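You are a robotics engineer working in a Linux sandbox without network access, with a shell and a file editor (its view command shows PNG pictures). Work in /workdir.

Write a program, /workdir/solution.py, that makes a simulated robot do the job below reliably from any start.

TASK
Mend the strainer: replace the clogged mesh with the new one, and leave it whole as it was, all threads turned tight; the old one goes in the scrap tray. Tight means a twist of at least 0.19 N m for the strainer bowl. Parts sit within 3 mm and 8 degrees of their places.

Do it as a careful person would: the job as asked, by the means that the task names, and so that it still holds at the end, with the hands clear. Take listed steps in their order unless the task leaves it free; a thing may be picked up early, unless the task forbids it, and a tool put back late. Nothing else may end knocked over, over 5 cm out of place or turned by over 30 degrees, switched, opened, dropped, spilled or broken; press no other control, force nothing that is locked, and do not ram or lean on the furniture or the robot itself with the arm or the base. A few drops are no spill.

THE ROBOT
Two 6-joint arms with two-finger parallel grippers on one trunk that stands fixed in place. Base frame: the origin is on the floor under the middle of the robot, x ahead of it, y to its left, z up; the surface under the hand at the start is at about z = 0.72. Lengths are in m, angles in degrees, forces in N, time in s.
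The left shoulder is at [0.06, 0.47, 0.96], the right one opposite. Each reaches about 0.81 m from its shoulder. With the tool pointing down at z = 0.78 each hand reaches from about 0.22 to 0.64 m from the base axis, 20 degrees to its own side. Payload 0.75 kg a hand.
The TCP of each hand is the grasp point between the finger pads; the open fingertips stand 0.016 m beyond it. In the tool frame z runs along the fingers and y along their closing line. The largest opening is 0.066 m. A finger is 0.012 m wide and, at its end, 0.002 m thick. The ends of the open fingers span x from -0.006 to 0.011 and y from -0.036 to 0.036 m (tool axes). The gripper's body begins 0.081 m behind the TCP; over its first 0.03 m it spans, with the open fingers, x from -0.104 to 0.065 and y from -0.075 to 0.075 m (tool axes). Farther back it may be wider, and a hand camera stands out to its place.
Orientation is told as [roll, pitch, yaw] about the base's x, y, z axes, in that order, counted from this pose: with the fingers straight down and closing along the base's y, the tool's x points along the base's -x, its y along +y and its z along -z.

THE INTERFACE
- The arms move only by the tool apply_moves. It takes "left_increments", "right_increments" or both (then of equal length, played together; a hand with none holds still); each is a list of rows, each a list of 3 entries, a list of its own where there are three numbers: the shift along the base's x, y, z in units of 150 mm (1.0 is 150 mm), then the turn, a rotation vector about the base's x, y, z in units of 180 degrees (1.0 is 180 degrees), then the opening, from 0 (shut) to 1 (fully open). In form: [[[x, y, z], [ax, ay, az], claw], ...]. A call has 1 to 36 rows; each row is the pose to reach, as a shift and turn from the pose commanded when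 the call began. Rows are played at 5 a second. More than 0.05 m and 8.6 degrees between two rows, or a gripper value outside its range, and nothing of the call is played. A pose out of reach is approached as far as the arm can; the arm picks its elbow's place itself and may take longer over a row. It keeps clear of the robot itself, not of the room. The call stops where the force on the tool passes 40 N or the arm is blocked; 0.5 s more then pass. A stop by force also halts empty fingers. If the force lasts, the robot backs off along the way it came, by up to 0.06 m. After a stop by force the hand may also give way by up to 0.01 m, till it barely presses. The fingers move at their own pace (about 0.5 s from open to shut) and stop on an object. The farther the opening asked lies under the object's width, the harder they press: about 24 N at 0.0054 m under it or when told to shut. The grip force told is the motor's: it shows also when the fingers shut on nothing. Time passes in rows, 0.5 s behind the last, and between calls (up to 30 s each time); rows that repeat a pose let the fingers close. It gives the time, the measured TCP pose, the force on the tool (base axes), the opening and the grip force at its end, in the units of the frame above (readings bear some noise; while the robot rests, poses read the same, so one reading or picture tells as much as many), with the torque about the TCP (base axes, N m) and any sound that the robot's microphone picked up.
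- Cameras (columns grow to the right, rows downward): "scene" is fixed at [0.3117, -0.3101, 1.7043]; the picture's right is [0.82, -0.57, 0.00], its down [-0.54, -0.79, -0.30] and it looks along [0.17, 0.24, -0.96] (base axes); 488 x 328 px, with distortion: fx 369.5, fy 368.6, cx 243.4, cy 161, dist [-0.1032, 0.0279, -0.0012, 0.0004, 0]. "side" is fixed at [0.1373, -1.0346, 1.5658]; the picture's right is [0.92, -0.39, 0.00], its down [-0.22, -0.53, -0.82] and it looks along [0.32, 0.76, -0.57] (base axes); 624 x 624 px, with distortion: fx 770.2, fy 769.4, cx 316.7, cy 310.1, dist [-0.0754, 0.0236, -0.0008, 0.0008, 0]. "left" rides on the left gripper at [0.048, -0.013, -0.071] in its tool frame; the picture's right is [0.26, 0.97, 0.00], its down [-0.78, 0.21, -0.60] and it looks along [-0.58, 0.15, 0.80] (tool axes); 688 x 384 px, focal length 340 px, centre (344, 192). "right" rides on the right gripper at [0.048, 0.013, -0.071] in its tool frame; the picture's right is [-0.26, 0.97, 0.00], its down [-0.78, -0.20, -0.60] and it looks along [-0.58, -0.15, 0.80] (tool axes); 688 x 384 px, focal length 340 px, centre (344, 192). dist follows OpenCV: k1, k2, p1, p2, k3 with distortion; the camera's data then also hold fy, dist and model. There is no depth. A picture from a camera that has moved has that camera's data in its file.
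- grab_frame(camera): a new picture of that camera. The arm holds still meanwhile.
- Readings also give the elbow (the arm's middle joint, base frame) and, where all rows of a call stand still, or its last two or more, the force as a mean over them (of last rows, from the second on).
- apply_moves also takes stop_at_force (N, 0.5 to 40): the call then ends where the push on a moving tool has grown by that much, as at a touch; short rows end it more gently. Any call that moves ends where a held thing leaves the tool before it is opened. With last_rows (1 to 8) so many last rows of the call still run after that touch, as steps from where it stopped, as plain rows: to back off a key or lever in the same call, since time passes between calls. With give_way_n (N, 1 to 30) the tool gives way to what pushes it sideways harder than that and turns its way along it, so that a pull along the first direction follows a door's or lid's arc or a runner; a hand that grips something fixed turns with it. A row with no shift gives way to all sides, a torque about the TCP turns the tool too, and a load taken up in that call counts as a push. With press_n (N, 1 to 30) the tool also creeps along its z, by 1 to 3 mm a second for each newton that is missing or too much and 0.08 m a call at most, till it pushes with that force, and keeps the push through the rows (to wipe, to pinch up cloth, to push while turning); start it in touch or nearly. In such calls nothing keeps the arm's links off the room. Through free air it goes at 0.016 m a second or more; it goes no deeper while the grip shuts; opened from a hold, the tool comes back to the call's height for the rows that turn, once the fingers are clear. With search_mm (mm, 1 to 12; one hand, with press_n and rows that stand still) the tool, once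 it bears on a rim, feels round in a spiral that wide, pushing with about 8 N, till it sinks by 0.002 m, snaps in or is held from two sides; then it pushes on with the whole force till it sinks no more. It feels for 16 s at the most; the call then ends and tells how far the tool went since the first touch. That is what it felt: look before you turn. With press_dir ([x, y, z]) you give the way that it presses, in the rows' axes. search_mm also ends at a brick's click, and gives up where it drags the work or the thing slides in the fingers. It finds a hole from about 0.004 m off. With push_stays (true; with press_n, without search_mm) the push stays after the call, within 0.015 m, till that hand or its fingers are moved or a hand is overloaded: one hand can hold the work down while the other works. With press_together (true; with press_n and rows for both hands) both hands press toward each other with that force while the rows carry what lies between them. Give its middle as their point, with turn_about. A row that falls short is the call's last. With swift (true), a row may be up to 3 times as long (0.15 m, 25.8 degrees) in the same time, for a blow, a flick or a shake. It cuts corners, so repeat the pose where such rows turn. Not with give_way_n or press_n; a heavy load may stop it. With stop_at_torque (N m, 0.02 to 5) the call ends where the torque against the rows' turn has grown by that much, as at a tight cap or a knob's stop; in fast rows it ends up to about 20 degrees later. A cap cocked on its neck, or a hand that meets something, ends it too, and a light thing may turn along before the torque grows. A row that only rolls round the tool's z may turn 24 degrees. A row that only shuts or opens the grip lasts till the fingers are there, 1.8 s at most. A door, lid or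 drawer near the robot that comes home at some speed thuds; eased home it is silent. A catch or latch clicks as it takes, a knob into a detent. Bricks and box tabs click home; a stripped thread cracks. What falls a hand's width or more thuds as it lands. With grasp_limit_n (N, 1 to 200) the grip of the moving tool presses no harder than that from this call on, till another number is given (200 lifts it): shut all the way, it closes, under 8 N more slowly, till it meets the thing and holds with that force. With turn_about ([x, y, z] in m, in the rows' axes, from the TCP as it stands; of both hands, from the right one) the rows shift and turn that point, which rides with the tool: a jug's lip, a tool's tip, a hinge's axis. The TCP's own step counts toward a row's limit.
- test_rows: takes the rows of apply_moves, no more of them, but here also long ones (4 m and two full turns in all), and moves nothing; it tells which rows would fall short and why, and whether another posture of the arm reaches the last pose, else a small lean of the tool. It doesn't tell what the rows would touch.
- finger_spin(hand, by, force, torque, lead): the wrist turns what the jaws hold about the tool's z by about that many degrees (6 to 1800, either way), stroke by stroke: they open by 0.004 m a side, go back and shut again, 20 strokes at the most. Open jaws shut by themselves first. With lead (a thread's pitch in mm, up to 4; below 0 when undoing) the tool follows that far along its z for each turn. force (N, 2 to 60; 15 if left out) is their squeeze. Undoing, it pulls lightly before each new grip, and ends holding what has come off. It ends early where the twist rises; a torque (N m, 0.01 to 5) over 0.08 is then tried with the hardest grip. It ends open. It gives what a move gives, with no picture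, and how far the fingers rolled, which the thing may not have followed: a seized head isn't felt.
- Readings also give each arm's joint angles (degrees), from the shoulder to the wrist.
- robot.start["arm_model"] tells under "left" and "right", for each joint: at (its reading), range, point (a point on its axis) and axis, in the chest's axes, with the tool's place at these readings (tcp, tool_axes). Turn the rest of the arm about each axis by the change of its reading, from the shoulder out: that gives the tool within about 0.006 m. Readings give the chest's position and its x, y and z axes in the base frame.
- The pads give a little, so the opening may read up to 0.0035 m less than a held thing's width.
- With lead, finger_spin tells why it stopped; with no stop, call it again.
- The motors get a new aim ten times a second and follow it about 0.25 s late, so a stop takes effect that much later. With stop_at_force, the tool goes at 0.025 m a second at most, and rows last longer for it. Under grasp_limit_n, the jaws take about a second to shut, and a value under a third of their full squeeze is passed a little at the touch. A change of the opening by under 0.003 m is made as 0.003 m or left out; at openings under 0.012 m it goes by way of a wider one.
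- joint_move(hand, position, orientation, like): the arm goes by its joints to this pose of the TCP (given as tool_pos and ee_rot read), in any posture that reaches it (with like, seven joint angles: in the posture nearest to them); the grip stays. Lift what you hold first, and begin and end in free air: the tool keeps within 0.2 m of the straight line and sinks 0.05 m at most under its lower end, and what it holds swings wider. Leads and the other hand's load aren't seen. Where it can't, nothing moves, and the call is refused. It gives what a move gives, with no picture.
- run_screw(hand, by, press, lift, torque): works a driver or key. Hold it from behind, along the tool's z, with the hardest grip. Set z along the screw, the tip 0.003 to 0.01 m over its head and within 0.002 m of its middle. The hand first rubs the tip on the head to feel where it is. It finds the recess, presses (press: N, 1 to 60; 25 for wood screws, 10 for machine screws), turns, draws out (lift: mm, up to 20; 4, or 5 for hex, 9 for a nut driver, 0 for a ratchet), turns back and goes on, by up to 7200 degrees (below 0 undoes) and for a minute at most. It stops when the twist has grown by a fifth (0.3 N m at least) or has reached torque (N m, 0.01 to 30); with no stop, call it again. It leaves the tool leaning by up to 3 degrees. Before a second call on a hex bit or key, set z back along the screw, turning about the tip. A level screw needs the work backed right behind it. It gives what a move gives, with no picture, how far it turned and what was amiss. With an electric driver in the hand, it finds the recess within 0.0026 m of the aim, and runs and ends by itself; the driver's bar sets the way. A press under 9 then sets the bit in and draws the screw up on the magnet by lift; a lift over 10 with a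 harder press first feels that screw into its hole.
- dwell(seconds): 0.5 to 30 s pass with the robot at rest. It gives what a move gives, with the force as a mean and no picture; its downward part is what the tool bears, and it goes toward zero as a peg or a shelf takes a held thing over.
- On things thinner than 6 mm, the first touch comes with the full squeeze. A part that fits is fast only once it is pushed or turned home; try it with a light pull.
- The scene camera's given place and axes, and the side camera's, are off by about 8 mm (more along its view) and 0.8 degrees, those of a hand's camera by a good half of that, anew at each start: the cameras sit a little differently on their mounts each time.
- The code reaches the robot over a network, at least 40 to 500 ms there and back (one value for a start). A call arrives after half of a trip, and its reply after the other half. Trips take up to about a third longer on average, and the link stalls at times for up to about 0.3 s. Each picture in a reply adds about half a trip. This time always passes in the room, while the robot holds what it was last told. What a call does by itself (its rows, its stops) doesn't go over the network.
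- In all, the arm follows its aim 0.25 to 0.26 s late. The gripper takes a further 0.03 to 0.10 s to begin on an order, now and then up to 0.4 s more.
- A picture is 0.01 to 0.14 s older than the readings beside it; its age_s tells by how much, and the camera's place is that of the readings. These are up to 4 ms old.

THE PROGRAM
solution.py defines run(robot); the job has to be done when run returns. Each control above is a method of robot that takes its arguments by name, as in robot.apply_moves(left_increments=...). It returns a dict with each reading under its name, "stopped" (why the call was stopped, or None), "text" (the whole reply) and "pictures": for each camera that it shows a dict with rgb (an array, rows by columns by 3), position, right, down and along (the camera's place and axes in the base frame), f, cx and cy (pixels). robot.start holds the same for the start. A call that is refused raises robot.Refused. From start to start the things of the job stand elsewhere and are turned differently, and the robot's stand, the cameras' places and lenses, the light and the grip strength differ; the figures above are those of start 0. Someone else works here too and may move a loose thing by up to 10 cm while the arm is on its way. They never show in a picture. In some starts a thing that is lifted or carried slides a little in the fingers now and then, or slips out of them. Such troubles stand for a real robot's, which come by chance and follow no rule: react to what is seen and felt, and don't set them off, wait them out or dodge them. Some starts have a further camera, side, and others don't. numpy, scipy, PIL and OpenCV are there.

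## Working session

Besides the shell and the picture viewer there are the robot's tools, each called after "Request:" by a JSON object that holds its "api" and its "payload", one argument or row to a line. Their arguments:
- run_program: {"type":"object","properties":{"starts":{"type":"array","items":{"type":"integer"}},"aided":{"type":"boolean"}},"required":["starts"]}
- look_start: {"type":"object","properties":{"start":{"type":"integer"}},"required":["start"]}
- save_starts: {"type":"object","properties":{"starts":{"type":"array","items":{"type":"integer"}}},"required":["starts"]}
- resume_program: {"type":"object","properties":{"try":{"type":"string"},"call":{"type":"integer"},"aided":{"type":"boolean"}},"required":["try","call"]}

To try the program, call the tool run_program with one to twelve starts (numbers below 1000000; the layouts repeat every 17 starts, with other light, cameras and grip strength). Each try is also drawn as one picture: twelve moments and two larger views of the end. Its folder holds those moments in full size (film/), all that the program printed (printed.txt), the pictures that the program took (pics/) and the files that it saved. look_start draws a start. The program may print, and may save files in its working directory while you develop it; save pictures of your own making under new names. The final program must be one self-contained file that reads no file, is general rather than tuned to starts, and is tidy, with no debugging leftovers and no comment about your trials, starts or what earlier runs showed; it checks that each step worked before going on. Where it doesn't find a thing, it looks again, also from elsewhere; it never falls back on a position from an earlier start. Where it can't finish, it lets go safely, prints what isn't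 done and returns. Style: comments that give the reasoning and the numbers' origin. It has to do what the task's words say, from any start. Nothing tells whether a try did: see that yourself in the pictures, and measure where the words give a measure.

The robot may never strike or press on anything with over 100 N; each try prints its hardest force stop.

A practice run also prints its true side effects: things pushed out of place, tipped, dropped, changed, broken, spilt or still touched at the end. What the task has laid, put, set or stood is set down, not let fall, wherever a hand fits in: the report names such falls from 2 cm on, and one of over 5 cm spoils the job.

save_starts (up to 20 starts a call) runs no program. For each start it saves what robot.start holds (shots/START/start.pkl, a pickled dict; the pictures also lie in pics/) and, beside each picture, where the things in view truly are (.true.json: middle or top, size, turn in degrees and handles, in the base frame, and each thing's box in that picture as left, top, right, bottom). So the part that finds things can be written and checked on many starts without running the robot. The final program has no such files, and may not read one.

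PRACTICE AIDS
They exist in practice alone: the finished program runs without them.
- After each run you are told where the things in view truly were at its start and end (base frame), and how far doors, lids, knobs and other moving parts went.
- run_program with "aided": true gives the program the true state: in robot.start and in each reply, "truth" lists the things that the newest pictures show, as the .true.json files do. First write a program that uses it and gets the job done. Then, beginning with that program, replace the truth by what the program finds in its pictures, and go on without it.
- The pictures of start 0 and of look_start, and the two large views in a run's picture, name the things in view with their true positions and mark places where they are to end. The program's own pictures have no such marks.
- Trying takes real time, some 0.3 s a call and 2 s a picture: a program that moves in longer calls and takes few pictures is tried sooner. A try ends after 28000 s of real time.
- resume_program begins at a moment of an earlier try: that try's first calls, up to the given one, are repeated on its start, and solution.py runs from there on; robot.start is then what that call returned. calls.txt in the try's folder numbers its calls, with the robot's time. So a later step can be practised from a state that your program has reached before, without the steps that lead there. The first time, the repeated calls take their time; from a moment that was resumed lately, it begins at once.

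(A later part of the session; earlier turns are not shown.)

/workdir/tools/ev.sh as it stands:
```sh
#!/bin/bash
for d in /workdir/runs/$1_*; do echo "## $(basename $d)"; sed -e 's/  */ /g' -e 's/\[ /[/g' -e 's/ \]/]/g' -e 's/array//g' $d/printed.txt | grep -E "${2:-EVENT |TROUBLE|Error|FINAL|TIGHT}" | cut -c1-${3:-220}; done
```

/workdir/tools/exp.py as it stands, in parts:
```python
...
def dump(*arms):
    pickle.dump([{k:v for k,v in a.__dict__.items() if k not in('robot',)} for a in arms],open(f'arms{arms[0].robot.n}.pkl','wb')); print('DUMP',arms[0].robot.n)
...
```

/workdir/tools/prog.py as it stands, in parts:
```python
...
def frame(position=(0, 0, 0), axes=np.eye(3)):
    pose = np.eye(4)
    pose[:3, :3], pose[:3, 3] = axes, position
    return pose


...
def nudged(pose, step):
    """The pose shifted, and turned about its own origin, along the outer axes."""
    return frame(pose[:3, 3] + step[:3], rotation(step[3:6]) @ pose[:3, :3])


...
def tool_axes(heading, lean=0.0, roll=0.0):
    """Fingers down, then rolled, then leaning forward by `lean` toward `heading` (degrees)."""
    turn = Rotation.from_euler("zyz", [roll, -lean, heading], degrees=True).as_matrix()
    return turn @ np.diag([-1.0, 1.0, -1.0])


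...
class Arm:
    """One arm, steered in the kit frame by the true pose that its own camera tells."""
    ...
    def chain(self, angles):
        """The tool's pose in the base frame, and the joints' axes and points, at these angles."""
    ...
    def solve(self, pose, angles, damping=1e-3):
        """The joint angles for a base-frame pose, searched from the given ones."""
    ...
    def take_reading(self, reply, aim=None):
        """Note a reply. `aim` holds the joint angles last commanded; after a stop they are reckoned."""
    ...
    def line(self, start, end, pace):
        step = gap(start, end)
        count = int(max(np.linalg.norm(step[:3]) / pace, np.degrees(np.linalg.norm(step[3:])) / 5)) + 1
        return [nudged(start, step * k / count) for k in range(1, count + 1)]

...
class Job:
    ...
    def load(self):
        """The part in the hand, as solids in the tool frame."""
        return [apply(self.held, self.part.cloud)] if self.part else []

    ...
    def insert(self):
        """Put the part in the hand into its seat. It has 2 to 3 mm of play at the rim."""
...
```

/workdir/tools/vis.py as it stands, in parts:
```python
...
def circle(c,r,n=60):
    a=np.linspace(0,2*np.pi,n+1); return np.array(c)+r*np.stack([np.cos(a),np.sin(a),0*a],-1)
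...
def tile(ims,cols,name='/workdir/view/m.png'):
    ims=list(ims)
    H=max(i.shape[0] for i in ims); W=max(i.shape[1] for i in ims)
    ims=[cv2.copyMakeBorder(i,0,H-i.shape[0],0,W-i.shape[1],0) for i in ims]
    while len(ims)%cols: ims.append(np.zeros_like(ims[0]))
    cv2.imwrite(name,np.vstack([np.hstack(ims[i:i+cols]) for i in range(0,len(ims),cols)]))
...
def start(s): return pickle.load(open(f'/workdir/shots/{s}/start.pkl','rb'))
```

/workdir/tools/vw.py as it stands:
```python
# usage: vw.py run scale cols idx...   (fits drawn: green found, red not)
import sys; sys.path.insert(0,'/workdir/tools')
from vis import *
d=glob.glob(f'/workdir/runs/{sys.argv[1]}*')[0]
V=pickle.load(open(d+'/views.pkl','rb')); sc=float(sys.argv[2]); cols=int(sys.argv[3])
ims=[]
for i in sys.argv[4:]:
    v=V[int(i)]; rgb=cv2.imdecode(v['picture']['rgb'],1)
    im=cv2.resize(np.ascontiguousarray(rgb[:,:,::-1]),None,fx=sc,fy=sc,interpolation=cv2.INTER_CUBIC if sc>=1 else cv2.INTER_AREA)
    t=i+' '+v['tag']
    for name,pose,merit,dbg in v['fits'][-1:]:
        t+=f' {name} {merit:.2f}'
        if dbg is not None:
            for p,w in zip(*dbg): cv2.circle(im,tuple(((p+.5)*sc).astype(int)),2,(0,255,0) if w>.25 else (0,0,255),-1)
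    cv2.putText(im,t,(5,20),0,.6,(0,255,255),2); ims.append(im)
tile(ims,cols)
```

```bash
cd /workdir; tools/ev.sh 027 'PLAN|Trying|Giving|twist|STROKES|UNSOUND|END|CRASH|SLID|False|STOP|search|mended|Error' 150 | awk '/twist/{printf "%s ",$2; next}{print}' | grep -v 'tray False' | cut -c1-200
```

```text
## 027_start136
 search new mesh merit 0.52 at [-50.5 206.5 764.8] tilt 0 err [-0.5 -0.5 -0.2] truetilt 0
 search new mesh merit 0.69 at [-50.6 206.0 763.5] tilt 0 err [-0.6 -1.0 -1.5] truetilt 0
STROKES right lean 12 swing 60
PLAN bowl right lean 12 roll -159 tilt 0 spot [2.0 -130.0 732.0]
PLAN plug right lean 18 roll -158 tilt 0 spot [98.0 -114.0 732.0]
PLAN clogged mesh right lean 12 roll -159 tilt 0 spot [72.0 -248.0 736.0]
look#41 c196 bring right 9/9 UNSOUND chg [0.0 0.0 0.0] stand [1.0 2.2] true [1.0 2.0] -90.0
look#43 c200 bring right 10/10 UNSOUND chg [0.0 0.0 0.0] stand [1.0 2.2] true [1.0 2.0] -90.0
look#45 c204 bring right 10/10 UNSOUND chg [0.0 0.0 0.0] stand [1.0 2.2] true [1.0 2.0] -90.0
look#47 c208 bring right 8/8 UNSOUND chg [0.0 0.0 0.0] stand [1.0 2.2] true [1.0 2.0] -90.0
look#49 c212 bring right 10/10 UNSOUND chg [0.0 0.0 0.0] stand [1.0 2.2] true [1.0 2.0] -90.0
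Trying again: the place for the clogged mesh keeps changing.
PLAN clogged mesh right lean 0 roll -160 tilt 0 spot [72.0 -248.0 736.0]
PLAN new mesh left lean 48 roll 152 tilt 0 spot [1.0 2.4 782.0]
Giving up: no hand gets at the plug where it is, and to where it has to go. Not done: put the plug back; put the bowl back; screw the bowl tight.
END cpu 12 calls 283 views 66
## 027_start137
 search new mesh merit 0.56 at [-8.6 151.4 764.6] tilt 0 err [-0.6 -0.6 -0.4] truetilt 0
 search new mesh merit 0.39 at [-8.4 151.4 764.2] tilt 0 err [-0.4 -0.6 -0.8] truetilt 0
 search new mesh merit 0.53 at [-35.7 -58.5 760.6] tilt 86 err [-27.7 -210.5 -4.4] truetilt 0
 search new mesh merit 0.38 at [103.4 -253.7 750.4] tilt 93 err [111.4 -405.7 -14.6] truetilt 0
STROKES right lean 0 swing 150
PLAN bowl right lean 6 roll -159 tilt 0 spot [2.0 -130.0 732.0]
PLAN plug right lean 6 roll -159 tilt 0 spot [82.0 -130.0 732.0]
PLAN clogged mesh right lean 6 roll -159 tilt 0 spot [68.0 -248.0 736.0]
 feel clogged mesh SLID 4.3 [0.58, 0.76] at [-1.6 0.9 847.3] tilt 2 err [-0.6 0.9 0.3] truetilt 3
 search new mesh merit 0.53 at [-39.6 -8.6 760.3] tilt 92 err [-31.6 -160.6 -4.7] truetilt 0
 search new mesh merit 0.84 at [-8.4 151.8 764.8] tilt 0 err [-0.4 -0.2 -0.2] truetilt 0
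PLAN new mesh left lean 18 roll 157 tilt 0 spot [-0.5 -1.3 782.0]
PLAN plug right lean 6 roll 159 tilt 0 spot [-0.7 0.6 840.0]
PLAN bowl right lean 6 roll -159 tilt 0 spot [-0.5 0.9 792.5]
STROKES right lean 0 swing 150
0.02 0.01 0.05 0.04 0.04 0.08 0.07 -0.02 0.07 0.07 0.10 0.07 0.17 0.23 0.22 0.35 0.35 0.97 The strainer is mended.
END cpu 21 calls 333 views 63
## 027_start138
 search new mesh merit 0.67 at [89.8 165.1 764.5] tilt 0 err [-0.2 -0.9 -0.5] truetilt 0
STROKES right lean 0 swing 150
PLAN bowl right lean 0 roll -160 tilt 0 spot [2.0 -130.0 732.0]
PLAN plug right lean 6 roll -159 tilt 0 spot [98.0 -114.0 732.0]
PLAN clogged mesh right lean 0 roll -160 tilt 0 spot [68.0 -248.0 736.0]
PLAN new mesh left lean 42 roll 155 tilt 0 spot [-0.6 -1.5 782.0]
 track plug False 0.1 at [98.5 -114.2 744.3] tilt 0 err [0.5 0.8 0.3] truetilt 0
 search plug merit 0.30 at [103.5 -114.1 748.4] tilt 56 err [5.5 0.9 4.4] truetilt 0
PLAN plug right lean 6 roll -159 tilt 0 spot [-0.5 -0.9 840.0]
PLAN bowl right lean 6 roll -159 tilt 0 spot [-0.5 0.0 792.5]
STROKES right lean 0 swing 150
0.06 0.09 0.06 0.00 0.01 0.03 0.03 0.14 0.21 0.32 0.32 0.32 0.83 The strainer is mended.
END cpu 13 calls 311 views 63
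## 027_start143
 search new mesh merit 0.66 at [25.1 228.9 765.0] tilt 0 err [0.1 -0.1 -0.0] truetilt 0
STROKES right lean 0 swing 150
PLAN bowl right lean 0 roll -160 tilt 0 spot [2.0 -130.0 732.0]
PLAN plug right lean 0 roll -160 tilt 0 spot [98.0 -114.0 732.0]
look#25 c117 let_go right 12/24 UNSOUND chg [0.0 0.0 0.0] stand [-0.5 0.3] true [-0.0 0.0] -90.0
PLAN clogged mesh right lean 0 roll -160 tilt 0 spot [68.0 -252.0 736.0]
PLAN new mesh right lean 42 roll 155 tilt 0 spot [-0.4 0.3 782.0]
 feel new mesh SLID 5.0 [0.77, 0.77] at [25.6 228.1 792.1] tilt 1 err [-0.4 1.1 -0.9] truetilt 0
PLAN plug right lean 0 roll -160 tilt 0 spot [-0.7 0.8 840.0]
look#41 c184 approach right 9/22 UNSOUND chg [0.0 0.0 0.0] stand [-0.7 0.8] true [-0.0 0.0] -90.0
PLAN bowl right lean 0 roll -160 tilt 0 spot [-0.5 0.6 792.5]
STROKES right lean 0 swing 150
0.05 0.01 0.06 0.00 0.04 0.06 0.08 0.10 0.05 0.08 0.13 0.20 0.21 0.34 0.30 0.85 The strainer is mended.
END cpu 10 calls 310 views 64
## 027_start145
 search new mesh merit 0.59 at [-13.8 199.5 766.2] tilt 0 err [0.2 -0.5 1.2] truetilt 0
 search new mesh merit 0.80 at [-14.3 199.2 765.0] tilt 0 err [-0.3 -0.8 0.0] truetilt 0
STROKES right lean 8 swing 60
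PLAN bowl right lean 12 roll -159 tilt 0 spot [2.0 -130.0 732.0]
PLAN plug right lean 12 roll -158 tilt 0 spot [98.0 -114.0 732.0]
PLAN clogged mesh right lean 12 roll -158 tilt 0 spot [68.0 -248.0 736.0]
look#41 c194 bring right 8/11 UNSOUND chg [0.0 0.0 0.0] stand [-0.3 1.2] true [0.0 0.0] -90.0
look#43 c198 bring right 0/7 UNSOUND chg [0.0 0.0 0.0] stand [-0.3 1.2] true [0.0 0.0] -90.0
look#45 c202 bring right 6/8 UNSOUND chg [0.0 0.0 0.0] stand [-0.3 1.2] true [0.0 0.0] -90.0
look#47 c206 bring right 9/12 UNSOUND chg [0.0 0.0 0.0] stand [-0.3 1.3] true [0.0 0.0] -90.0
look#49 c210 bring right 9/11 UNSOUND chg [0.0 0.0 0.0] stand [-0.3 1.3] true [0.0 0.0] -90.0
Trying again: the place for the clogged mesh keeps changing.
PLAN clogged mesh right lean 12 roll -159 tilt 0 spot [72.0 -248.0 736.0]
look#56 c236 bring right 6/8 UNSOUND chg [0.0 0.0 0.0] stand [-0.3 1.7] true [0.0 0.0] -90.0
look#58 c240 bring right 7/10 UNSOUND chg [0.0 0.0 0.0] stand [-0.3 1.8] true [0.0 0.0] -90.0
look#60 c244 bring right 6/9 UNSOUND chg [0.0 0.0 0.0] stand [-0.3 2.0] true [0.0 0.0] -90.0
look#62 c248 bring right 6/8 UNSOUND chg [0.0 0.0 0.0] stand [-0.3 2.0] true [0.0 0.0] -90.0
look#64 c252 bring right 7/10 UNSOUND chg [0.0 0.0 0.0] stand [-0.3 2.0] true [0.0 0.0] -90.0
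Trying again: the place for the clogged mesh keeps changing.
PLAN clogged mesh right lean 12 roll -159 tilt 0 spot [72.0 -248.0 736.0]
look#71 c278 bring right 7/9 UNSOUND chg [0.0 0.0 0.0] stand [-0.3 2.2] true [0.0 0.0] -90.0
look#73 c282 bring right 6/9 UNSOUND chg [0.0 0.0 0.0] stand [-0.3 2.2] true [0.0 0.0] -90.0
look#75 c286 bring right 0/7 UNSOUND chg [0.0 0.0 0.0] stand [-0.3 2.2] true [0.0 0.0] -90.0
look#77 c290 bring right 6/8 UNSOUND chg [0.0 0.0 0.0] stand [-0.3 2.2] true [0.0 0.0] -90.0
look#79 c294 bring right 6/8 UNSOUND chg [0.0 0.0 0.0] stand [-0.3 2.2] true [0.0 0.0] -90.0
Trying again: the place for the clogged mesh keeps changing.
 feel clogged mesh SLID 4.2 [0.55, 0.55] at [164.8 -241.8 877.0] tilt 1 err [1.8 -0.8 2.0] truetilt 1
PLAN clogged mesh right lean 12 roll -159 tilt 0 spot [72.0 -248.0 736.0]
look#86 c324 bring right 6/8 UNSOUND chg [0.0 0.0 0.0] stand [-0.3 2.3] true [0.0 0.0] -90.0
look#88 c328 bring right 6/8 UNSOUND chg [0.0 0.0 0.0] stand [-0.3 2.3] true [0.0 0.0] -90.0
look#90 c332 bring right 0/6 UNSOUND chg [0.0 0.0 0.0] stand [-0.3 2.3] true [0.0 0.0] -90.0
look#92 c336 bring right 6/8 UNSOUND chg [0.0 0.0 0.0] stand [-0.3 2.3] true [0.0 0.0] -90.0
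look#94 c340 bring right 6/8 UNSOUND chg [0.0 0.0 0.0] stand [-0.3 2.3] true [0.0 0.0] -90.0
Trying again: the place for the clogged mesh keeps changing.
PLAN clogged mesh right lean 12 roll -159 tilt 0 spot [72.0 -248.0 736.0]
look#101 c367 bring right 7/10 UNSOUND chg [0.0 0.0 0.0] stand [-0.3 2.3] true [0.0 0.0] -90.0
look#103 c371 bring right 6/8 UNSOUND chg [0.0 0.0 0.0] stand [-0.3 2.3] true [0.0 0.0] -90.0
look#105 c375 bring right 6/8 UNSOUND chg [0.0 0.0 0.0] stand [-0.3 2.3] true [0.0 0.0] -90.0
look#107 c379 bring right 6/8 UNSOUND chg [0.0 0.0 0.0] stand [-0.3 2.3] true [0.0 0.0] -90.0
look#109 c383 bring right 7/10 UNSOUND chg [0.0 0.0 0.0] stand [-0.3 2.4] true [0.0 0.0] -90.0
Trying again: the place for the clogged mesh keeps changing.
PLAN clogged mesh right lean 12 roll -159 tilt 0 spot [72.0 -248.0 736.0]
look#116 c413 bring right 6/8 UNSOUND chg [0.0 0.0 0.0] stand [-0.3 2.4] true [0.0 0.0] -90.0
look#118 c417 bring right 6/8 UNSOUND chg [0.0 0.0 0.0] stand [-0.3 2.4] true [0.0 0.0] -90.0
look#120 c421 bring right 6/8 UNSOUND chg [0.0 0.0 0.0] stand [-0.3 2.4] true [0.0 0.0] -90.0
look#122 c425 bring right 6/8 UNSOUND chg [0.0 0.0 0.0] stand [-0.3 2.4] true [0.0 0.0] -90.0
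look#124 c429 bring right 7/9 UNSOUND chg [0.0 0.0 0.0] stand [-0.3 2.4] true [0.0 0.0] -90.0
Trying again: the place for the clogged mesh keeps changing.
PLAN clogged mesh right lean 12 roll -158 tilt 0 spot [72.0 -248.0 736.0]
look#131 c458 bring right 6/8 UNSOUND chg [0.0 0.0 0.0] stand [-0.3 2.5] true [0.0 0.0] -90.0
look#133 c462 bring right 6/8 UNSOUND chg [0.0 0.0 0.0] stand [-0.3 2.5] true [0.0 0.0] -90.0
look#135 c466 bring right 6/8 UNSOUND chg [0.0 0.0 0.0] stand [-0.3 2.5] true [0.0 0.0] -90.0
look#137 c470 bring right 7/9 UNSOUND chg [0.0 0.0 0.0] stand [-0.3 2.5] true [0.0 0.0] -90.0
look#139 c474 bring right 6/8 UNSOUND chg [0.0 0.0 0.0] stand [-0.3 2.5] true [0.0 0.0] -90.0
Trying again: the place for the clogged mesh keeps changing.
PLAN clogged mesh right lean 12 roll -159 tilt 0 spot [72.0 -248.0 736.0]
look#146 c503 bring right 7/10 UNSOUND chg [0.0 0.0 0.0] stand [-0.3 2.5] true [0.0 0.0] -90.0
look#148 c507 bring right 6/8 UNSOUND chg [0.0 0.0 0.0] stand [-0.3 2.5] true [0.0 0.0] -90.0
look#150 c511 bring right 7/9 UNSOUND chg [0.0 0.0 0.0] stand [-0.3 2.5] true [0.0 0.0] -90.0
look#152 c515 bring right 6/9 UNSOUND chg [0.0 0.0 0.0] stand [-0.3 2.6] true [0.0 0.0] -90.0
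look#154 c519 bring right 7/9 UNSOUND chg [0.0 0.0 0.0] stand [-0.3 2.6] true [0.0 0.0] -90.0
Trying again: the place for the clogged mesh keeps changing.
PLAN clogged mesh right lean 12 roll -159 tilt 0 spot [72.0 -248.0 736.0]
look#161 c542 bring right 9/11 UNSOUND chg [0.0 0.0 0.0] stand [-2.8 2.5] true [0.0 0.0] -90.0
look#163 c546 bring right 6/8 UNSOUND chg [0.0 0.0 0.0] stand [-0.5 2.2] true [0.0 0.0] -90.0
look#165 c550 bring right 6/8 UNSOUND chg [0.0 0.0 0.0] stand [-0.4 2.4] true [0.0 0.0] -90.0
look#167 c554 bring right 6/8 UNSOUND chg [0.0 0.0 0.0] stand [-0.4 2.4] true [0.0 0.0] -90.0
look#169 c558 bring right 6/8 UNSOUND chg [0.0 0.0 0.0] stand [-0.3 2.5] true [0.0 0.0] -90.0
Trying again: the place for the clogged mesh keeps changing.
Giving up: the clogged mesh could not be put in its place. Not done: put the clogged mesh in the scrap tray; put the new mesh in; put the plug back; p
END cpu 21 calls 572 views 173
## 027_start146
 search new mesh merit 0.52 at [-35.1 -58.2 760.7] tilt 85 err [-119.1 -300.2 -4.3] truetilt 0
 search new mesh merit 0.46 at [103.2 -254.1 750.6] tilt 93 err [19.2 -496.1 -14.4] truetilt 0
 search new mesh merit 0.88 at [83.8 241.2 764.4] tilt 0 err [-0.2 -0.8 -0.6] truetilt 0
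STROKES left lean 0 swing 150
look#9 c44 turn_bowl left 11/11 UNSOUND chg [0.0 0.0 0.0] stand [-0.6 -1.5] true [0.0 0.0] -90.0
PLAN bowl left lean 6 roll 159 tilt 0 spot [2.0 142.0 732.0]
PLAN plug left lean 6 roll 159 tilt 0 spot [98.0 126.0 732.0]
PLAN clogged mesh right lean 36 roll -156 tilt 0 spot [68.0 -248.0 736.0]
PLAN new mesh left lean 6 roll 159 tilt 0 spot [-0.7 -1.2 782.0]
PLAN plug left lean 6 roll 159 tilt 0 spot [-0.6 -1.4 840.0]
 track bowl False 0.05 at [3.2 141.4 776.9] tilt 0 err [23.2 -77.6 0.9] truetilt 0
 search bowl merit 0.91 at [-20.7 217.1 779.0] tilt 0 err [-0.7 -1.9 3.0] truetilt 0
PLAN bowl left lean 6 roll 159 tilt 0 spot [-0.5 -1.6 792.5]
STROKES left lean 0 swing 150
0.02 0.04 0.04 look#58 c275 turn_bowl left 11/11 UNSOUND chg [0.0 0.0 0.0] stand [-1.4 -1.0] true [-1.0 0.0] -90.0
0.04 0.05 0.07 0.04 0.01 0.01 0.07 0.03 0.03 0.05 0.01 0.05 0.01 -0.03 0.04 0.04 0.04 0.05 -0.02 0.06 0.05 0.05 0.07 -0.01 0.07 -0.01 0.06 -0.02 0.06 0.02 0.04 0.05 0.01 0.07 0.04 0.00 0.06 -0.07 0.05
END cpu 16 calls 399 views 64
```

```bash
cd /workdir; tools/ev.sh 027 '.' 150 > /tmp/o.txt; awk '/## 027_start138/{p=1} p' /tmp/o.txt | grep -B1 -A6 'track plug False' | head -12; awk '/## 027_start136/{p=1} p' /tmp/o.txt | awk '/PLAN plug/{p=1} p{print} /PLAN clogged/{exit}'; awk '/## 027_start136/{p=1} p' /tmp/o.txt | grep -B8 'Giving'; awk '/## 027_start146/{p=1} p' /tmp/o.txt | tail -12; python3 - <<'E'
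import subprocess,cv2,numpy as np
ims=[]
for a in (['027_start145','0.7','2','41','42'],['027_start138','0.7','2','37','38'],['027_start136','0.7','2','64','65']):
    subprocess.run(['python3','tools/vw.py']+a); ims.append(cv2.imread('view/m.png'))
cv2.imwrite('view/m.png',np.vstack(ims))
E
```

```text
look#38 c178 survey right 153/158 ok chg [-0.3 -0.9 0.2] stand [-0.4 -1.0] true [0.0 0.0] -90.0
 track plug False 0.1 at [98.5 -114.2 744.3] tilt 0 err [0.5 0.8 0.3] truetilt 0
 search plug merit 0.30 at [103.5 -114.1 748.4] tilt 56 err [5.5 0.9 4.4] truetilt 0
 go c179 t516 travel [101.8 -147.3 924.6] miss [-1.7 -1.9 -2.1] F [0.5 -0.9 -0.5] w 0.0658 st 0.484 lag [0.2 -1.3 -0.8] 
look#39 c180 survey right 102/103 ok chg [0.9 -1.0 0.6] stand [-0.5 -0.9] true [0.0 0.0] -90.0
 track plug True 1.0 at [98.2 -116.8 744.6] tilt 0 err [0.2 -1.8 0.6] truetilt 0
PLAN plug right lean 6 roll -159 tilt 0 spot [-0.5 -0.9 840.0]
 go c181 t522 travel [95.7 -119.7 785.2] miss [-0.7 0.3 0.1] F [-3.1 -1.1 0.0] w 0.0658 st 0.544 lag [-0.0 -1.4 -0.5] 
PLAN plug right lean 18 roll -158 tilt 0 spot [98.0 -114.0 732.0]
 go c163 t429 travel [-1.0 -131.8 865.3] miss [0.7 1.0 1.8] F [0.5 1.5 -1.3] w 0.066 st 0.491 lag [0.0 -1.6 -0.3] 
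 go c164 t434 travel [-1.6 -1.9 892.8] miss [-2.1 1.4 -1.0] F [1.1 0.5 -0.4] w 0.066 st 0.549 lag [-0.1 -1.4 -0.9] 
look#34 c165 approach right 179/179 ok chg [0.1 0.2 -1.3] stand [1.0 2.6] true [1.0 2.0] -90.0
 track plug True 0.91 at [1.4 2.2 852.9] tilt 0 err [0.4 1.2 0.9] truetilt 0
 go c166 t437 approach [-1.3 -2.4 869.1] miss [-0.2 0.4 1.9] F [-5.8 -5.0 -1.2] w 0.066 st 0.543 lag [-0.0 -1.1 -1.1] 
 go c167 t439 settle [-1.3 -2.4 869.1] miss [0.4 -0.7 0.9] F [4.5 3.3 -0.1] w 0.066 st 0.543 lag [-0.1 -1.2 -0.7] 
 go c168 t442 settle [-1.3 -2.4 869.1] miss [0.7 -0.2 -0.4] F [1.1 0.4 -0.1] w 0.066 st 0.543 lag [-0.1 -1.2 -0.9] 
 go c169 t443 settle [-1.3 -2.4 869.1] miss [0.6 0.9 0.8] F [0.4 -0.6 0.3] w 0.066 st 0.543 lag [-0.1 -1.3 -0.7] 
 go c170 t445 settle [-1.3 -2.4 869.1] miss [0.7 0.1 0.5] F [-2.3 -1.5 -1.8] w 0.066 st 0.543 lag [-0.1 -1.3 -0.8] 
 shut 0.0136
 go c172 t449 take [-0.4 -2.3 883.9] miss [0.6 -0.6 -2.4] F [3.6 2.3 -0.2] w 0.0136 st 0.546 lag [-0.1 -1.5 -0.7] 
 go c173 t452 take [-0.4 -2.3 899.9] miss [1.2 0.3 -3.1] F [-1.4 0.2 -1.4] w 0.0136 st 0.550 lag [-0.0 -1.8 -0.2] 
look#35 c174 take right 136/136 ok chg [0.2 0.1 -0.2] stand [1.0 2.6] true [1.0 2.0] -90.0
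 feel plug slid 1.0 [0.9, 0.9] at [3.1 2.2 879.7] tilt 0 err [0.1 1.2 -0.3] truetilt 0
 go c175 t459 bring [112.8 -134.5 781.5] miss [2.6 0.5 3.7] F [-10.1 -3.9 1.6] w 0.0136 st 0.581 lag [-0.0 -1.7 0.8] 
look#36 c176 bring right 41/44 ok chg [0.6 -0.4 -0.5] stand [1.0 2.4] true [1.0 2.0] -90.0
 feel plug slid 0.1 [1.0, 1.0] at [117.2 -129.9 767.6] tilt 0 err [1.2 0.1 -0.4] truetilt 0
 go c177 t462 set_down [112.8 -134.5 767.6] miss [0.1 -1.6 -1.4] F [-8.8 -1.8 -0.8] w 0.0136 st 0.580 lag [0.0 -1.9 -0.1] 
 go c178 t464 set_down [112.8 -134.5 758.6] miss [0.1 -0.5 3.1] F [9.6 2.2 2.3] w 0.0136 st 0.580 lag [0.1 -1.1 -1.1] 
 go c180 t469 let_go [111.6 -135.7 784.9] miss [-0.9 0.1 -0.3] F [-5.7 -1.6 -1.2] w 0.0657 st 0.578 lag [0.0 -1.7 -0.5] 
look#37 c181 let_go right 34/39 ok chg [0.4 0.1 0.0] stand [1.0 2.4] true [1.0 2.0] -90.0
 track plug True 1.0 at [114.5 -130.4 744.9] tilt 0 err [1.5 0.6 0.9] truetilt 0
 go c182 t473 travel [111.1 -135.6 870.0] miss [0.4 -0.8 3.1] F [-3.8 -1.0 -1.1] w 0.0657 st 0.586 lag [0.0 -1.3 -0.3] 
 go c183 t479 travel [24.2 -266.1 923.1] miss [-0.6 0.2 2.1] F [-0.8 1.4 -1.0] w 0.0657 st 0.421 lag [0.1 -1.2 -0.4] 
look#38 c184 survey right 175/178 ok chg [-1.4 -1.2 -0.6] stand [1.0 2.1] true [1.0 2.0] -90.0
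 tray True [72.0 -248.0] true [70.0 -250.0]
PLAN clogged mesh right lean 12 roll -159 tilt 0 spot [72.0 -248.0 736.0]
 go c272 t686 let_go [-2.9 9.2 872.1] miss [-1.1 0.5 -11.1] F [1.9 -2.8 -2.9] w 0.0658 st 0.569 lag [-0.0 -2.6 -0.1] 
look#64 c273 let_go left 194/194 ok chg [0.0 0.3 -0.0] stand [0.6 1.7] true [1.0 2.0] -90.0
 track new mesh True 0.86 at [0.3 1.3 815.0] tilt 0 err [-1.7 -0.7 -0.0] truetilt 0
 go c274 t689 travel [-4.0 9.9 890.1] miss [-1.4 1.1 -8.9] F [-5.0 4.3 -2.3] w 0.0658 st 0.572 lag [0.1 -2.3 -0.3] 
 go c276 t702 travel [-206.5 578.9 991.1] miss [-1.2 -2.0 6.3] F [-0.3 0.3 -1.3] w 0.0658 st 0.340 lag [-0.2 -0.1 -0.4] 
 go c278 t712 travel [70.2 -156.0 923.1] miss [-0.2 2.1 1.2] F [-0.5 0.8 -1.4] w 0.0659 st 0.498 lag [-0.1 -1.4 -0.2] 
look#65 c279 survey right 133/133 ok chg [0.1 0.4 1.2] stand [1.3 2.6] true [1.0 2.0] -90.0
 track plug True 1.0 at [114.0 -130.2 744.6] tilt 0 err [1.0 0.8 0.6] truetilt 0
Giving up: no hand gets at the plug where it is, and to where it has to go. Not done: put the plug back; put the bowl back; screw the bowl tight.
--
 go c561 t1431 bring [157.6 -245.5 812.2] miss [-1.1 0.2 1.8] F [-4.8 -2.1 -0.4] w 0.0273 st 0.547 lag [-0.0 -1.1 -0.7] 
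look#171 c562 bring right 37/42 ok chg [1.1 -0.7 -0.7] stand [-0.1 2.6] true [0.0 0.0] -90.0
 feel clogged mesh slid 0.3 [0.77, 0.77] at [161.9 -242.6 805.7] tilt 0 err [1.9 -0.6 1.7] truetilt 1
 go c563 t1434 set_down [157.6 -245.5 778.5] miss [0.1 -0.8 -1.2] F [2.8 0.7 -0.5] w 0.0273 st 0.544 lag [0.0 -1.6 -0.3] 
 go c564 t1436 set_down [157.6 -245.5 769.5] miss [2.6 0.4 6.9] F [-8.4 -2.3 1.7] w 0.0273 st 0.544 lag [-0.1 -0.9 -0.4] 
 go c566 t1442 let_go [160.7 -244.8 826.3] miss [-0.0 0.0 -1.8] F [-2.6 -0.1 -2.0] w 0.0659 st 0.547 lag [-0.1 -1.7 -0.4] 
look#172 c567 let_go right 47/50 ok chg [-0.2 0.3 0.1] stand [-0.2 2.4] true [0.0 0.0] -90.0
 track clogged mesh True 0.87 at [165.2 -241.3 764.9] tilt 0 err [1.2 -0.3 -0.1] truetilt 0
Giving up: the clogged mesh could not be put in its place. Not done: put the clogged mesh in the scrap tray; put the new mesh in; put the plug back; p
 twist 0.32
 go c389 t982 turn_bowl [1.6 0.8 846.8] miss [0.1 -0.1 0.3] F [2.7 -3.8 -0.3] w 0.0476 st 0.573 lag [-0.1 -1.8 -0.0] 
 twist 0.37
look#62 c392 turn_bowl left 67/69 ok chg [0.6 0.7 0.1] stand [-1.6 -0.6] true [-1.0 1.0] -91.0
 go c393 t990 turn_bowl [0.5 -2.8 846.5] miss [1.4 -0.2 -0.6] F [1.5 -1.2 -2.0] w 0.0658 st 0.575 lag [-0.0 -2.2 0.5] 
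 go c394 t993 turn_bowl [0.5 -2.8 902.9] miss [0.1 0.5 -4.6] F [7.2 -7.9 0.5] w 0.0658 st 0.586 lag [-0.1 -2.2 -0.2] 
look#63 c395 turn_bowl left 101/107 ok chg [-0.3 0.1 0.3] stand [-1.5 -0.5] true [-1.0 1.0] -91.0
 track bowl True 0.61 at [-3.3 -0.6 830.7] tilt 0 err [-2.3 -1.6 -0.3] truetilt 0
 go c396 t996 travel [0.3 -2.2 916.1] miss [0.6 -0.5 2.5] F [-9.0 10.3 -3.7] w 0.0658 st 0.590 lag [-0.1 -1.8 0.2] 
 go c399 t1015 travel [-153.8 429.0 989.2] miss [-0.8 -1.4 6.2] F [0.6 -0.6 1.8] w 0.0658 st 0.340 lag [-0.3 -0.3 -0.2] 
The strainer is mended.
END cpu 16 calls 399 views 64
```

View /workdir/view/m.png

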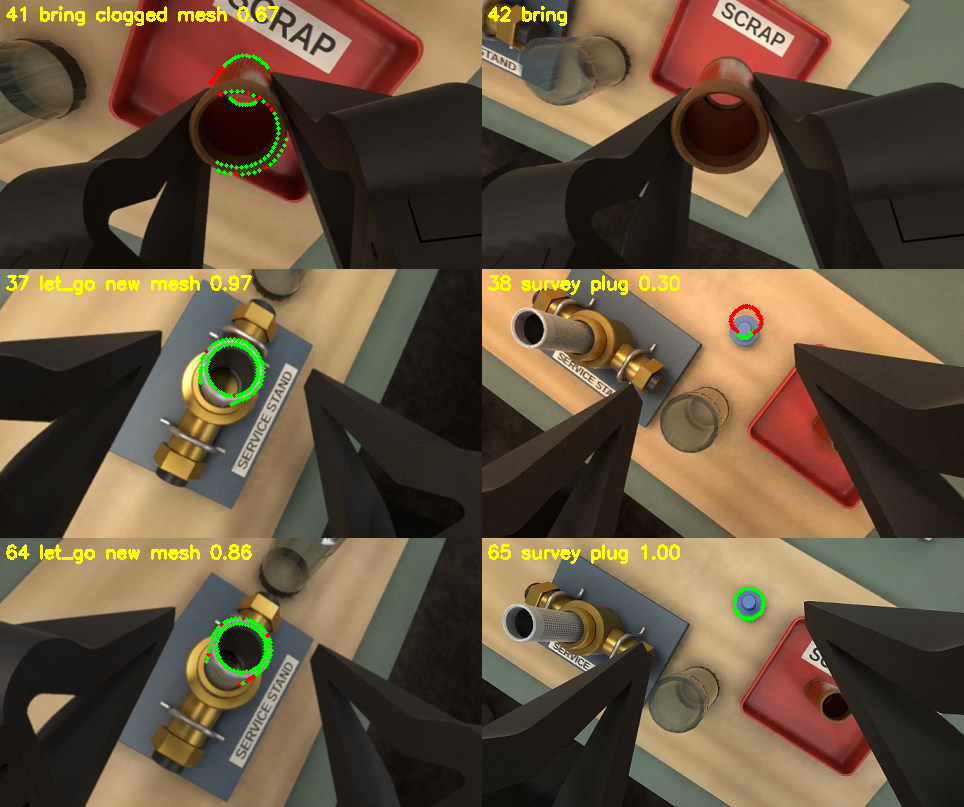

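```bash
cd /workdir; cat > tools/lags.py <<'E'
import sys,glob,pickle,numpy as np
sys.path.insert(0,'/workdir/tools')
import prog as P
P.Arm.find_mount=lambda s,p:None
class R: start=pickle.load(open('/workdir/shots/0/start.pkl','rb'))
def rows(d):
    L=pickle.load(open(d+'/log.pkl','rb')); A={n:P.Arm(R,n) for n in('left','right')}; cmd={}; out=[]; prev={}
    for i,(k,kw,r) in enumerate(L):
        if k=='joint_move':
            n=kw['hand']; cmd[n]=P.frame(kw['position'],P.Rotation.from_euler('xyz',kw['orientation'],degrees=True).as_matrix()@P.tool_axes(0)); A[n].take_reading(r)
        elif k=='apply_moves':
            n='left' if 'left_increments' in kw else 'right'; a=A[n]; q0=a.angles; a.take_reading(r); rs=kw[n+'_increments']
            ps=[P.nudged(cmd[n],np.r_[np.array(x[0])*.15,np.array(x[1])*np.pi]) for x in rs]; cmd[n]=ps[-1]
            if len(rs)>5 and len(rs)<36:
                lead=a.solve(ps[-3],a.angles); rest=a.solve(ps[-1],a.angles)
                T,ax,pt=a.chain(a.angles); com=(pt[4]+T[:3,3])/2
                h=lambda p,j:np.linalg.norm((p-pt[j])[:2])
                out.append((n=='left',*np.degrees(lead-a.angles)[:3],*np.degrees(lead-rest)[:3],*np.degrees(a.angles-q0)[:3],h(pt[2],1),h(pt[4],1),h(T[:3,3],1),*a.torques,*np.degrees(rest-a.angles)[:3],a.opening))
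    return np.array(out)
if __name__=='__main__':
    import cv2,vis
    ims=[]
    for d in sorted(glob.glob('/workdir/runs/%s_*'%sys.argv[1])):
        D=rows(d); row=[]
        for j in (1,2):
            im=np.full((260,330,3),255,np.uint8)
            for y in range(-4,3): cv2.line(im,(0,int(90-40*y)),(330,int(90-40*y)),(200,200,200) if y else (0,0,0),1)
            for x in range(2,8): cv2.line(im,(int((x/10-.15)*550),0),(int((x/10-.15)*550),260),(200,200,200),1)
            for r in D:
                if abs(r[7+j])>.3 and abs(r[4+j])>.3 and r[7+j]*r[4+j]>0:
                    x=(r[10]+r[11]+r[12])/3*1.2 if j==1 else (r[11]+r[12])/2-r[10]+.3
                    cv2.circle(im,(int((x-.15)*550),int(90-40*r[1+j])),2,((255,0,0) if r[4+j]>0 else (255,160,0)) if r[0] else ((0,0,255) if r[4+j]>0 else (0,160,255)),-1)
            cv2.putText(im,d[-8:]+' j%d'%j,(5,250),0,.5,(0,0,0),1); ims.append(im)
    vis.tile(ims,4)
E
python3 tools/lags.py '02[67]'
```

```text
(no output)
```

View /workdir/view/m.png

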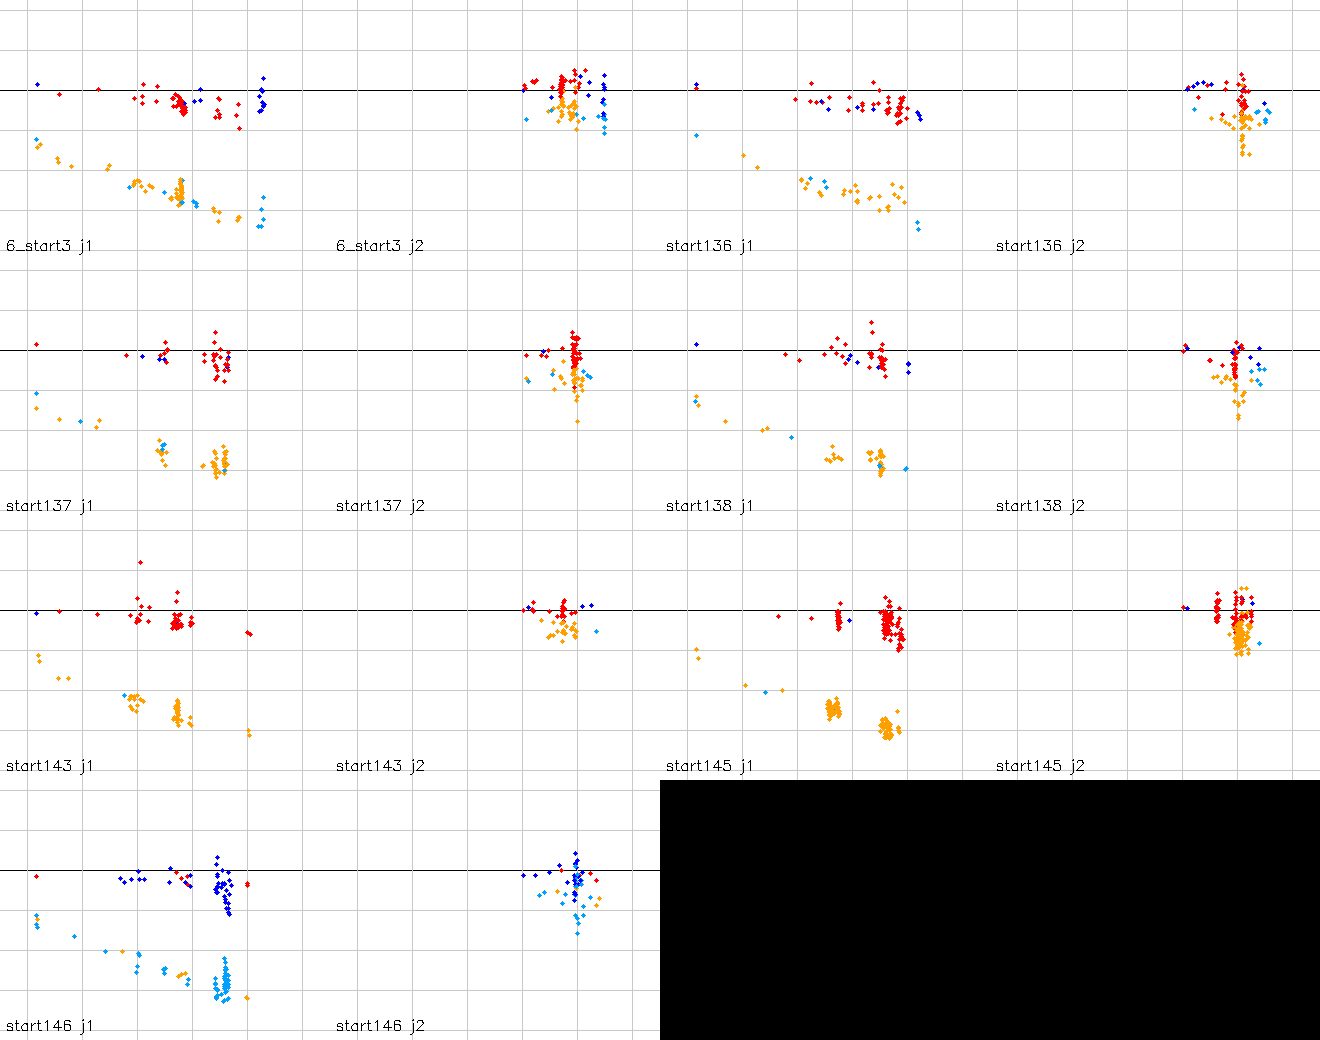

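```bash
cd /workdir; cat > /tmp/l2.py <<'E'
import sys; sys.path.insert(0,'/workdir/tools')
from lags import *
np.set_printoptions(precision=2,suppress=True,linewidth=160)
Ds=[rows(d) for d in sorted(glob.glob('/workdir/runs/02[67]_*'))]
D=np.vstack([np.c_[d,np.full(len(d),i)] for i,d in enumerate(Ds)]); pickle.dump(D,open('/tmp/D.pkl','wb'))
def rob(X,y):
    w=np.ones(len(y))
    for _ in range(20):
        c=np.linalg.lstsq(X*w[:,None],y*w,rcond=None)[0]; r=y-X@c; s=1.48*np.median(abs(r)); w=1/np.sqrt(1+(r/s/1.5)**2)
    return c,s,r
for j in (0,1,2):
  for sg in (1,-1):
    for mn,mx in ((.2,.8),(.8,3),(3,999)):
        m=(sg*D[:,7+j]>mn)&(sg*D[:,7+j]<mx)&(sg*D[:,4+j]>.05)&(D[:,19]>.06)
        if m.sum()<8: continue
        d=D[m]; y=d[:,1+j]
        F={0:[d[:,12]],1:[d[:,10],d[:,11],d[:,12]],2:[d[:,11]-d[:,10],d[:,12]-d[:,10]]}[j]
        c,s,r=rob(np.stack([np.ones(len(d))]+F,1),y)
        F1={0:d[:,12],1:d[:,12],2:d[:,12]-d[:,10]}[j]
        c1,s1,r1=rob(np.c_[np.ones(len(d)),F1],y)
        print(j,sg,mn,len(d),c,'%.2f'%s,'| one',c1,'%.2f'%s1,'per run',np.array([np.median(r1[d[:,-1]==i]) if (d[:,-1]==i).any() else 0 for i in range(7)]))
print('sag')
for j,k in ((0,.5),(1,.68),(2,.6)):
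    d=D[D[:,19]>.06]; F1={0:d[:,12],1:d[:,12],2:d[:,12]-d[:,10]}[j]
    print(j,rob(np.c_[np.ones(len(d)),F1,d[:,13+j]],d[:,16+j])[:2])
E
python3 /tmp/l2.py
```

```text
0 1 0.2 33 [ 0.31 -0.42] 0.05 | one [ 0.31 -0.42] 0.05 per run [ 0.01  0.02  0.01  0.02 -0.02 -0.01 -0.02]
0 1 0.8 17 [ 0.27 -0.28] 0.03 | one [ 0.27 -0.28] 0.03 per run [-0.01  0.02 -0.08  0.04 -0.11 -0.    0.02]
0 1 3 78 [ 0.14 -0.01] 0.07 | one [ 0.14 -0.01] 0.07 per run [-0.03 -0.02  0.01  0.04  0.02 -0.   -0.01]
0 -1 0.2 31 [-0.27  0.3 ] 0.05 | one [-0.27  0.3 ] 0.05 per run [ 0.01  0.02 -0.01 -0.02 -0.02  0.02 -0.01]
0 -1 0.8 11 [-0.08  0.01] 0.07 | one [-0.08  0.01] 0.07 per run [ 0.    0.   -0.16  0.05  0.   -0.    0.05]
0 -1 3 53 [-0.23  0.18] 0.07 | one [-0.23  0.18] 0.07 per run [-0.   -0.01  0.03  0.03 -0.01  0.04 -0.05]
1 1 0.2 55 [ 0.6   0.68 -1.98 -0.29] 0.16 | one [ 0.4  -1.53] 0.12 per run [-0.06  0.02  0.09  0.12 -0.01 -0.06  0.  ]
1 1 0.8 37 [ 0.56  1.   -4.23  2.01] 0.19 | one [ 0.33 -1.21] 0.17 per run [-0.08  0.09  0.03  0.1  -0.1   0.16 -0.1 ]
1 1 3 111 [ 0.14 -0.31 -0.56 -0.17] 0.14 | one [ 0.2  -0.89] 0.15 per run [-0.1  -0.11  0.08  0.08 -0.05  0.04  0.01]
1 -1 0.2 68 [ 0.28  3.02 -5.89 -1.17] 0.13 | one [-0.12 -4.84] 0.12 per run [-0.03  0.34 -0.06  0.13 -0.06  0.07  0.04]
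1 -1 0.8 71 [-0.51 -1.97 -1.4  -1.88] 0.24 | one [-0.3  -4.44] 0.26 per run [-0.07  0.18 -0.04  0.12 -0.03 -0.03 -0.05]
1 -1 3 107 [ 0.    0.95 -4.13 -1.57] 0.16 | one [ 0.01 -4.87] 0.18 per run [-0.16  0.09  0.02  0.06 -0.05  0.05  0.06]
2 1 0.2 109 [ 0.7  -1.71 -1.16] 0.25 | one [ 0.45 -1.87] 0.25 per run [ 0.14 -0.06 -0.12 -0.37  0.07  0.05  0.01]
2 1 0.8 87 [ 0.81 -1.68 -1.72] 0.25 | one [ 0.7  -2.96] 0.24 per run [ 0.16 -0.14 -0.06 -0.16  0.05  0.   -0.12]
2 1 3 82 [ 0.26 -1.89  0.83] 0.21 | one [-0.02  0.16] 0.22 per run [ 0.2  -0.05 -0.09 -0.05  0.04  0.02 -0.1 ]
2 -1 0.2 109 [-0.28 -0.67 -0.52] 0.27 | one [-0.41 -0.7 ] 0.27 per run [ 0.16 -0.24 -0.   -0.22 -0.05  0.15  0.15]
2 -1 0.8 98 [-0.77  1.06 -0.35] 0.22 | one [-0.57 -0.08] 0.22 per run [ 0.16  0.03 -0.1  -0.22  0.06 -0.05  0.31]
2 -1 3 69 [-1.11  3.39 -1.58] 0.26 | one [-0.2  -1.43] 0.29 per run [ 0.03 -0.02 -0.31 -0.03  0.15  0.01  0.15]
sag
0 (array([-0.01,  0.02,  0.03]), np.float64(0.06859857558862303))
1 (array([ 0.11, -2.69,  0.34]), np.float64(0.2062836966010557))
2 (array([-0.26, -0.35,  0.09]), np.float64(0.25983754323215663))
```

```bash
cd /workdir; cat > /tmp/l3.py <<'E'
import pickle,numpy as np,sys,cv2
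sys.path.insert(0,'/workdir/tools'); import vis
D=pickle.load(open('/tmp/D.pkl','rb'))
ims=[]
for lo,hi in ((.15,.6),(.6,2),(2,999)):
  for sh in (1,-1):
    im=np.full((260,440,3),255,np.uint8)
    for y in range(-4,3): cv2.line(im,(0,int(90-80*y)),(440,int(90-80*y)),(200,200,200) if y else (0,0,0),1)
    for x in range(3,8): cv2.line(im,(int((x/10-.3)*1400),0),(int((x/10-.3)*1400),260),(200,200,200),1)
    for r in D:
        if lo<abs(r[9])<hi and r[9]*r[6]>0 and r[5]*sh>0:
            cv2.circle(im,(int((r[11]-.3)*1400),int(90-80*r[3])),2,(0,0,255) if r[6]>0 else (255,120,0),-1)
    cv2.putText(im,f'elbow move {lo} shoulder {sh}',(5,250),0,.5,(0,0,0),1); ims.append(im)
vis.tile(ims,2)
E
python3 /tmp/l3.py
```

```text
(no output)
```

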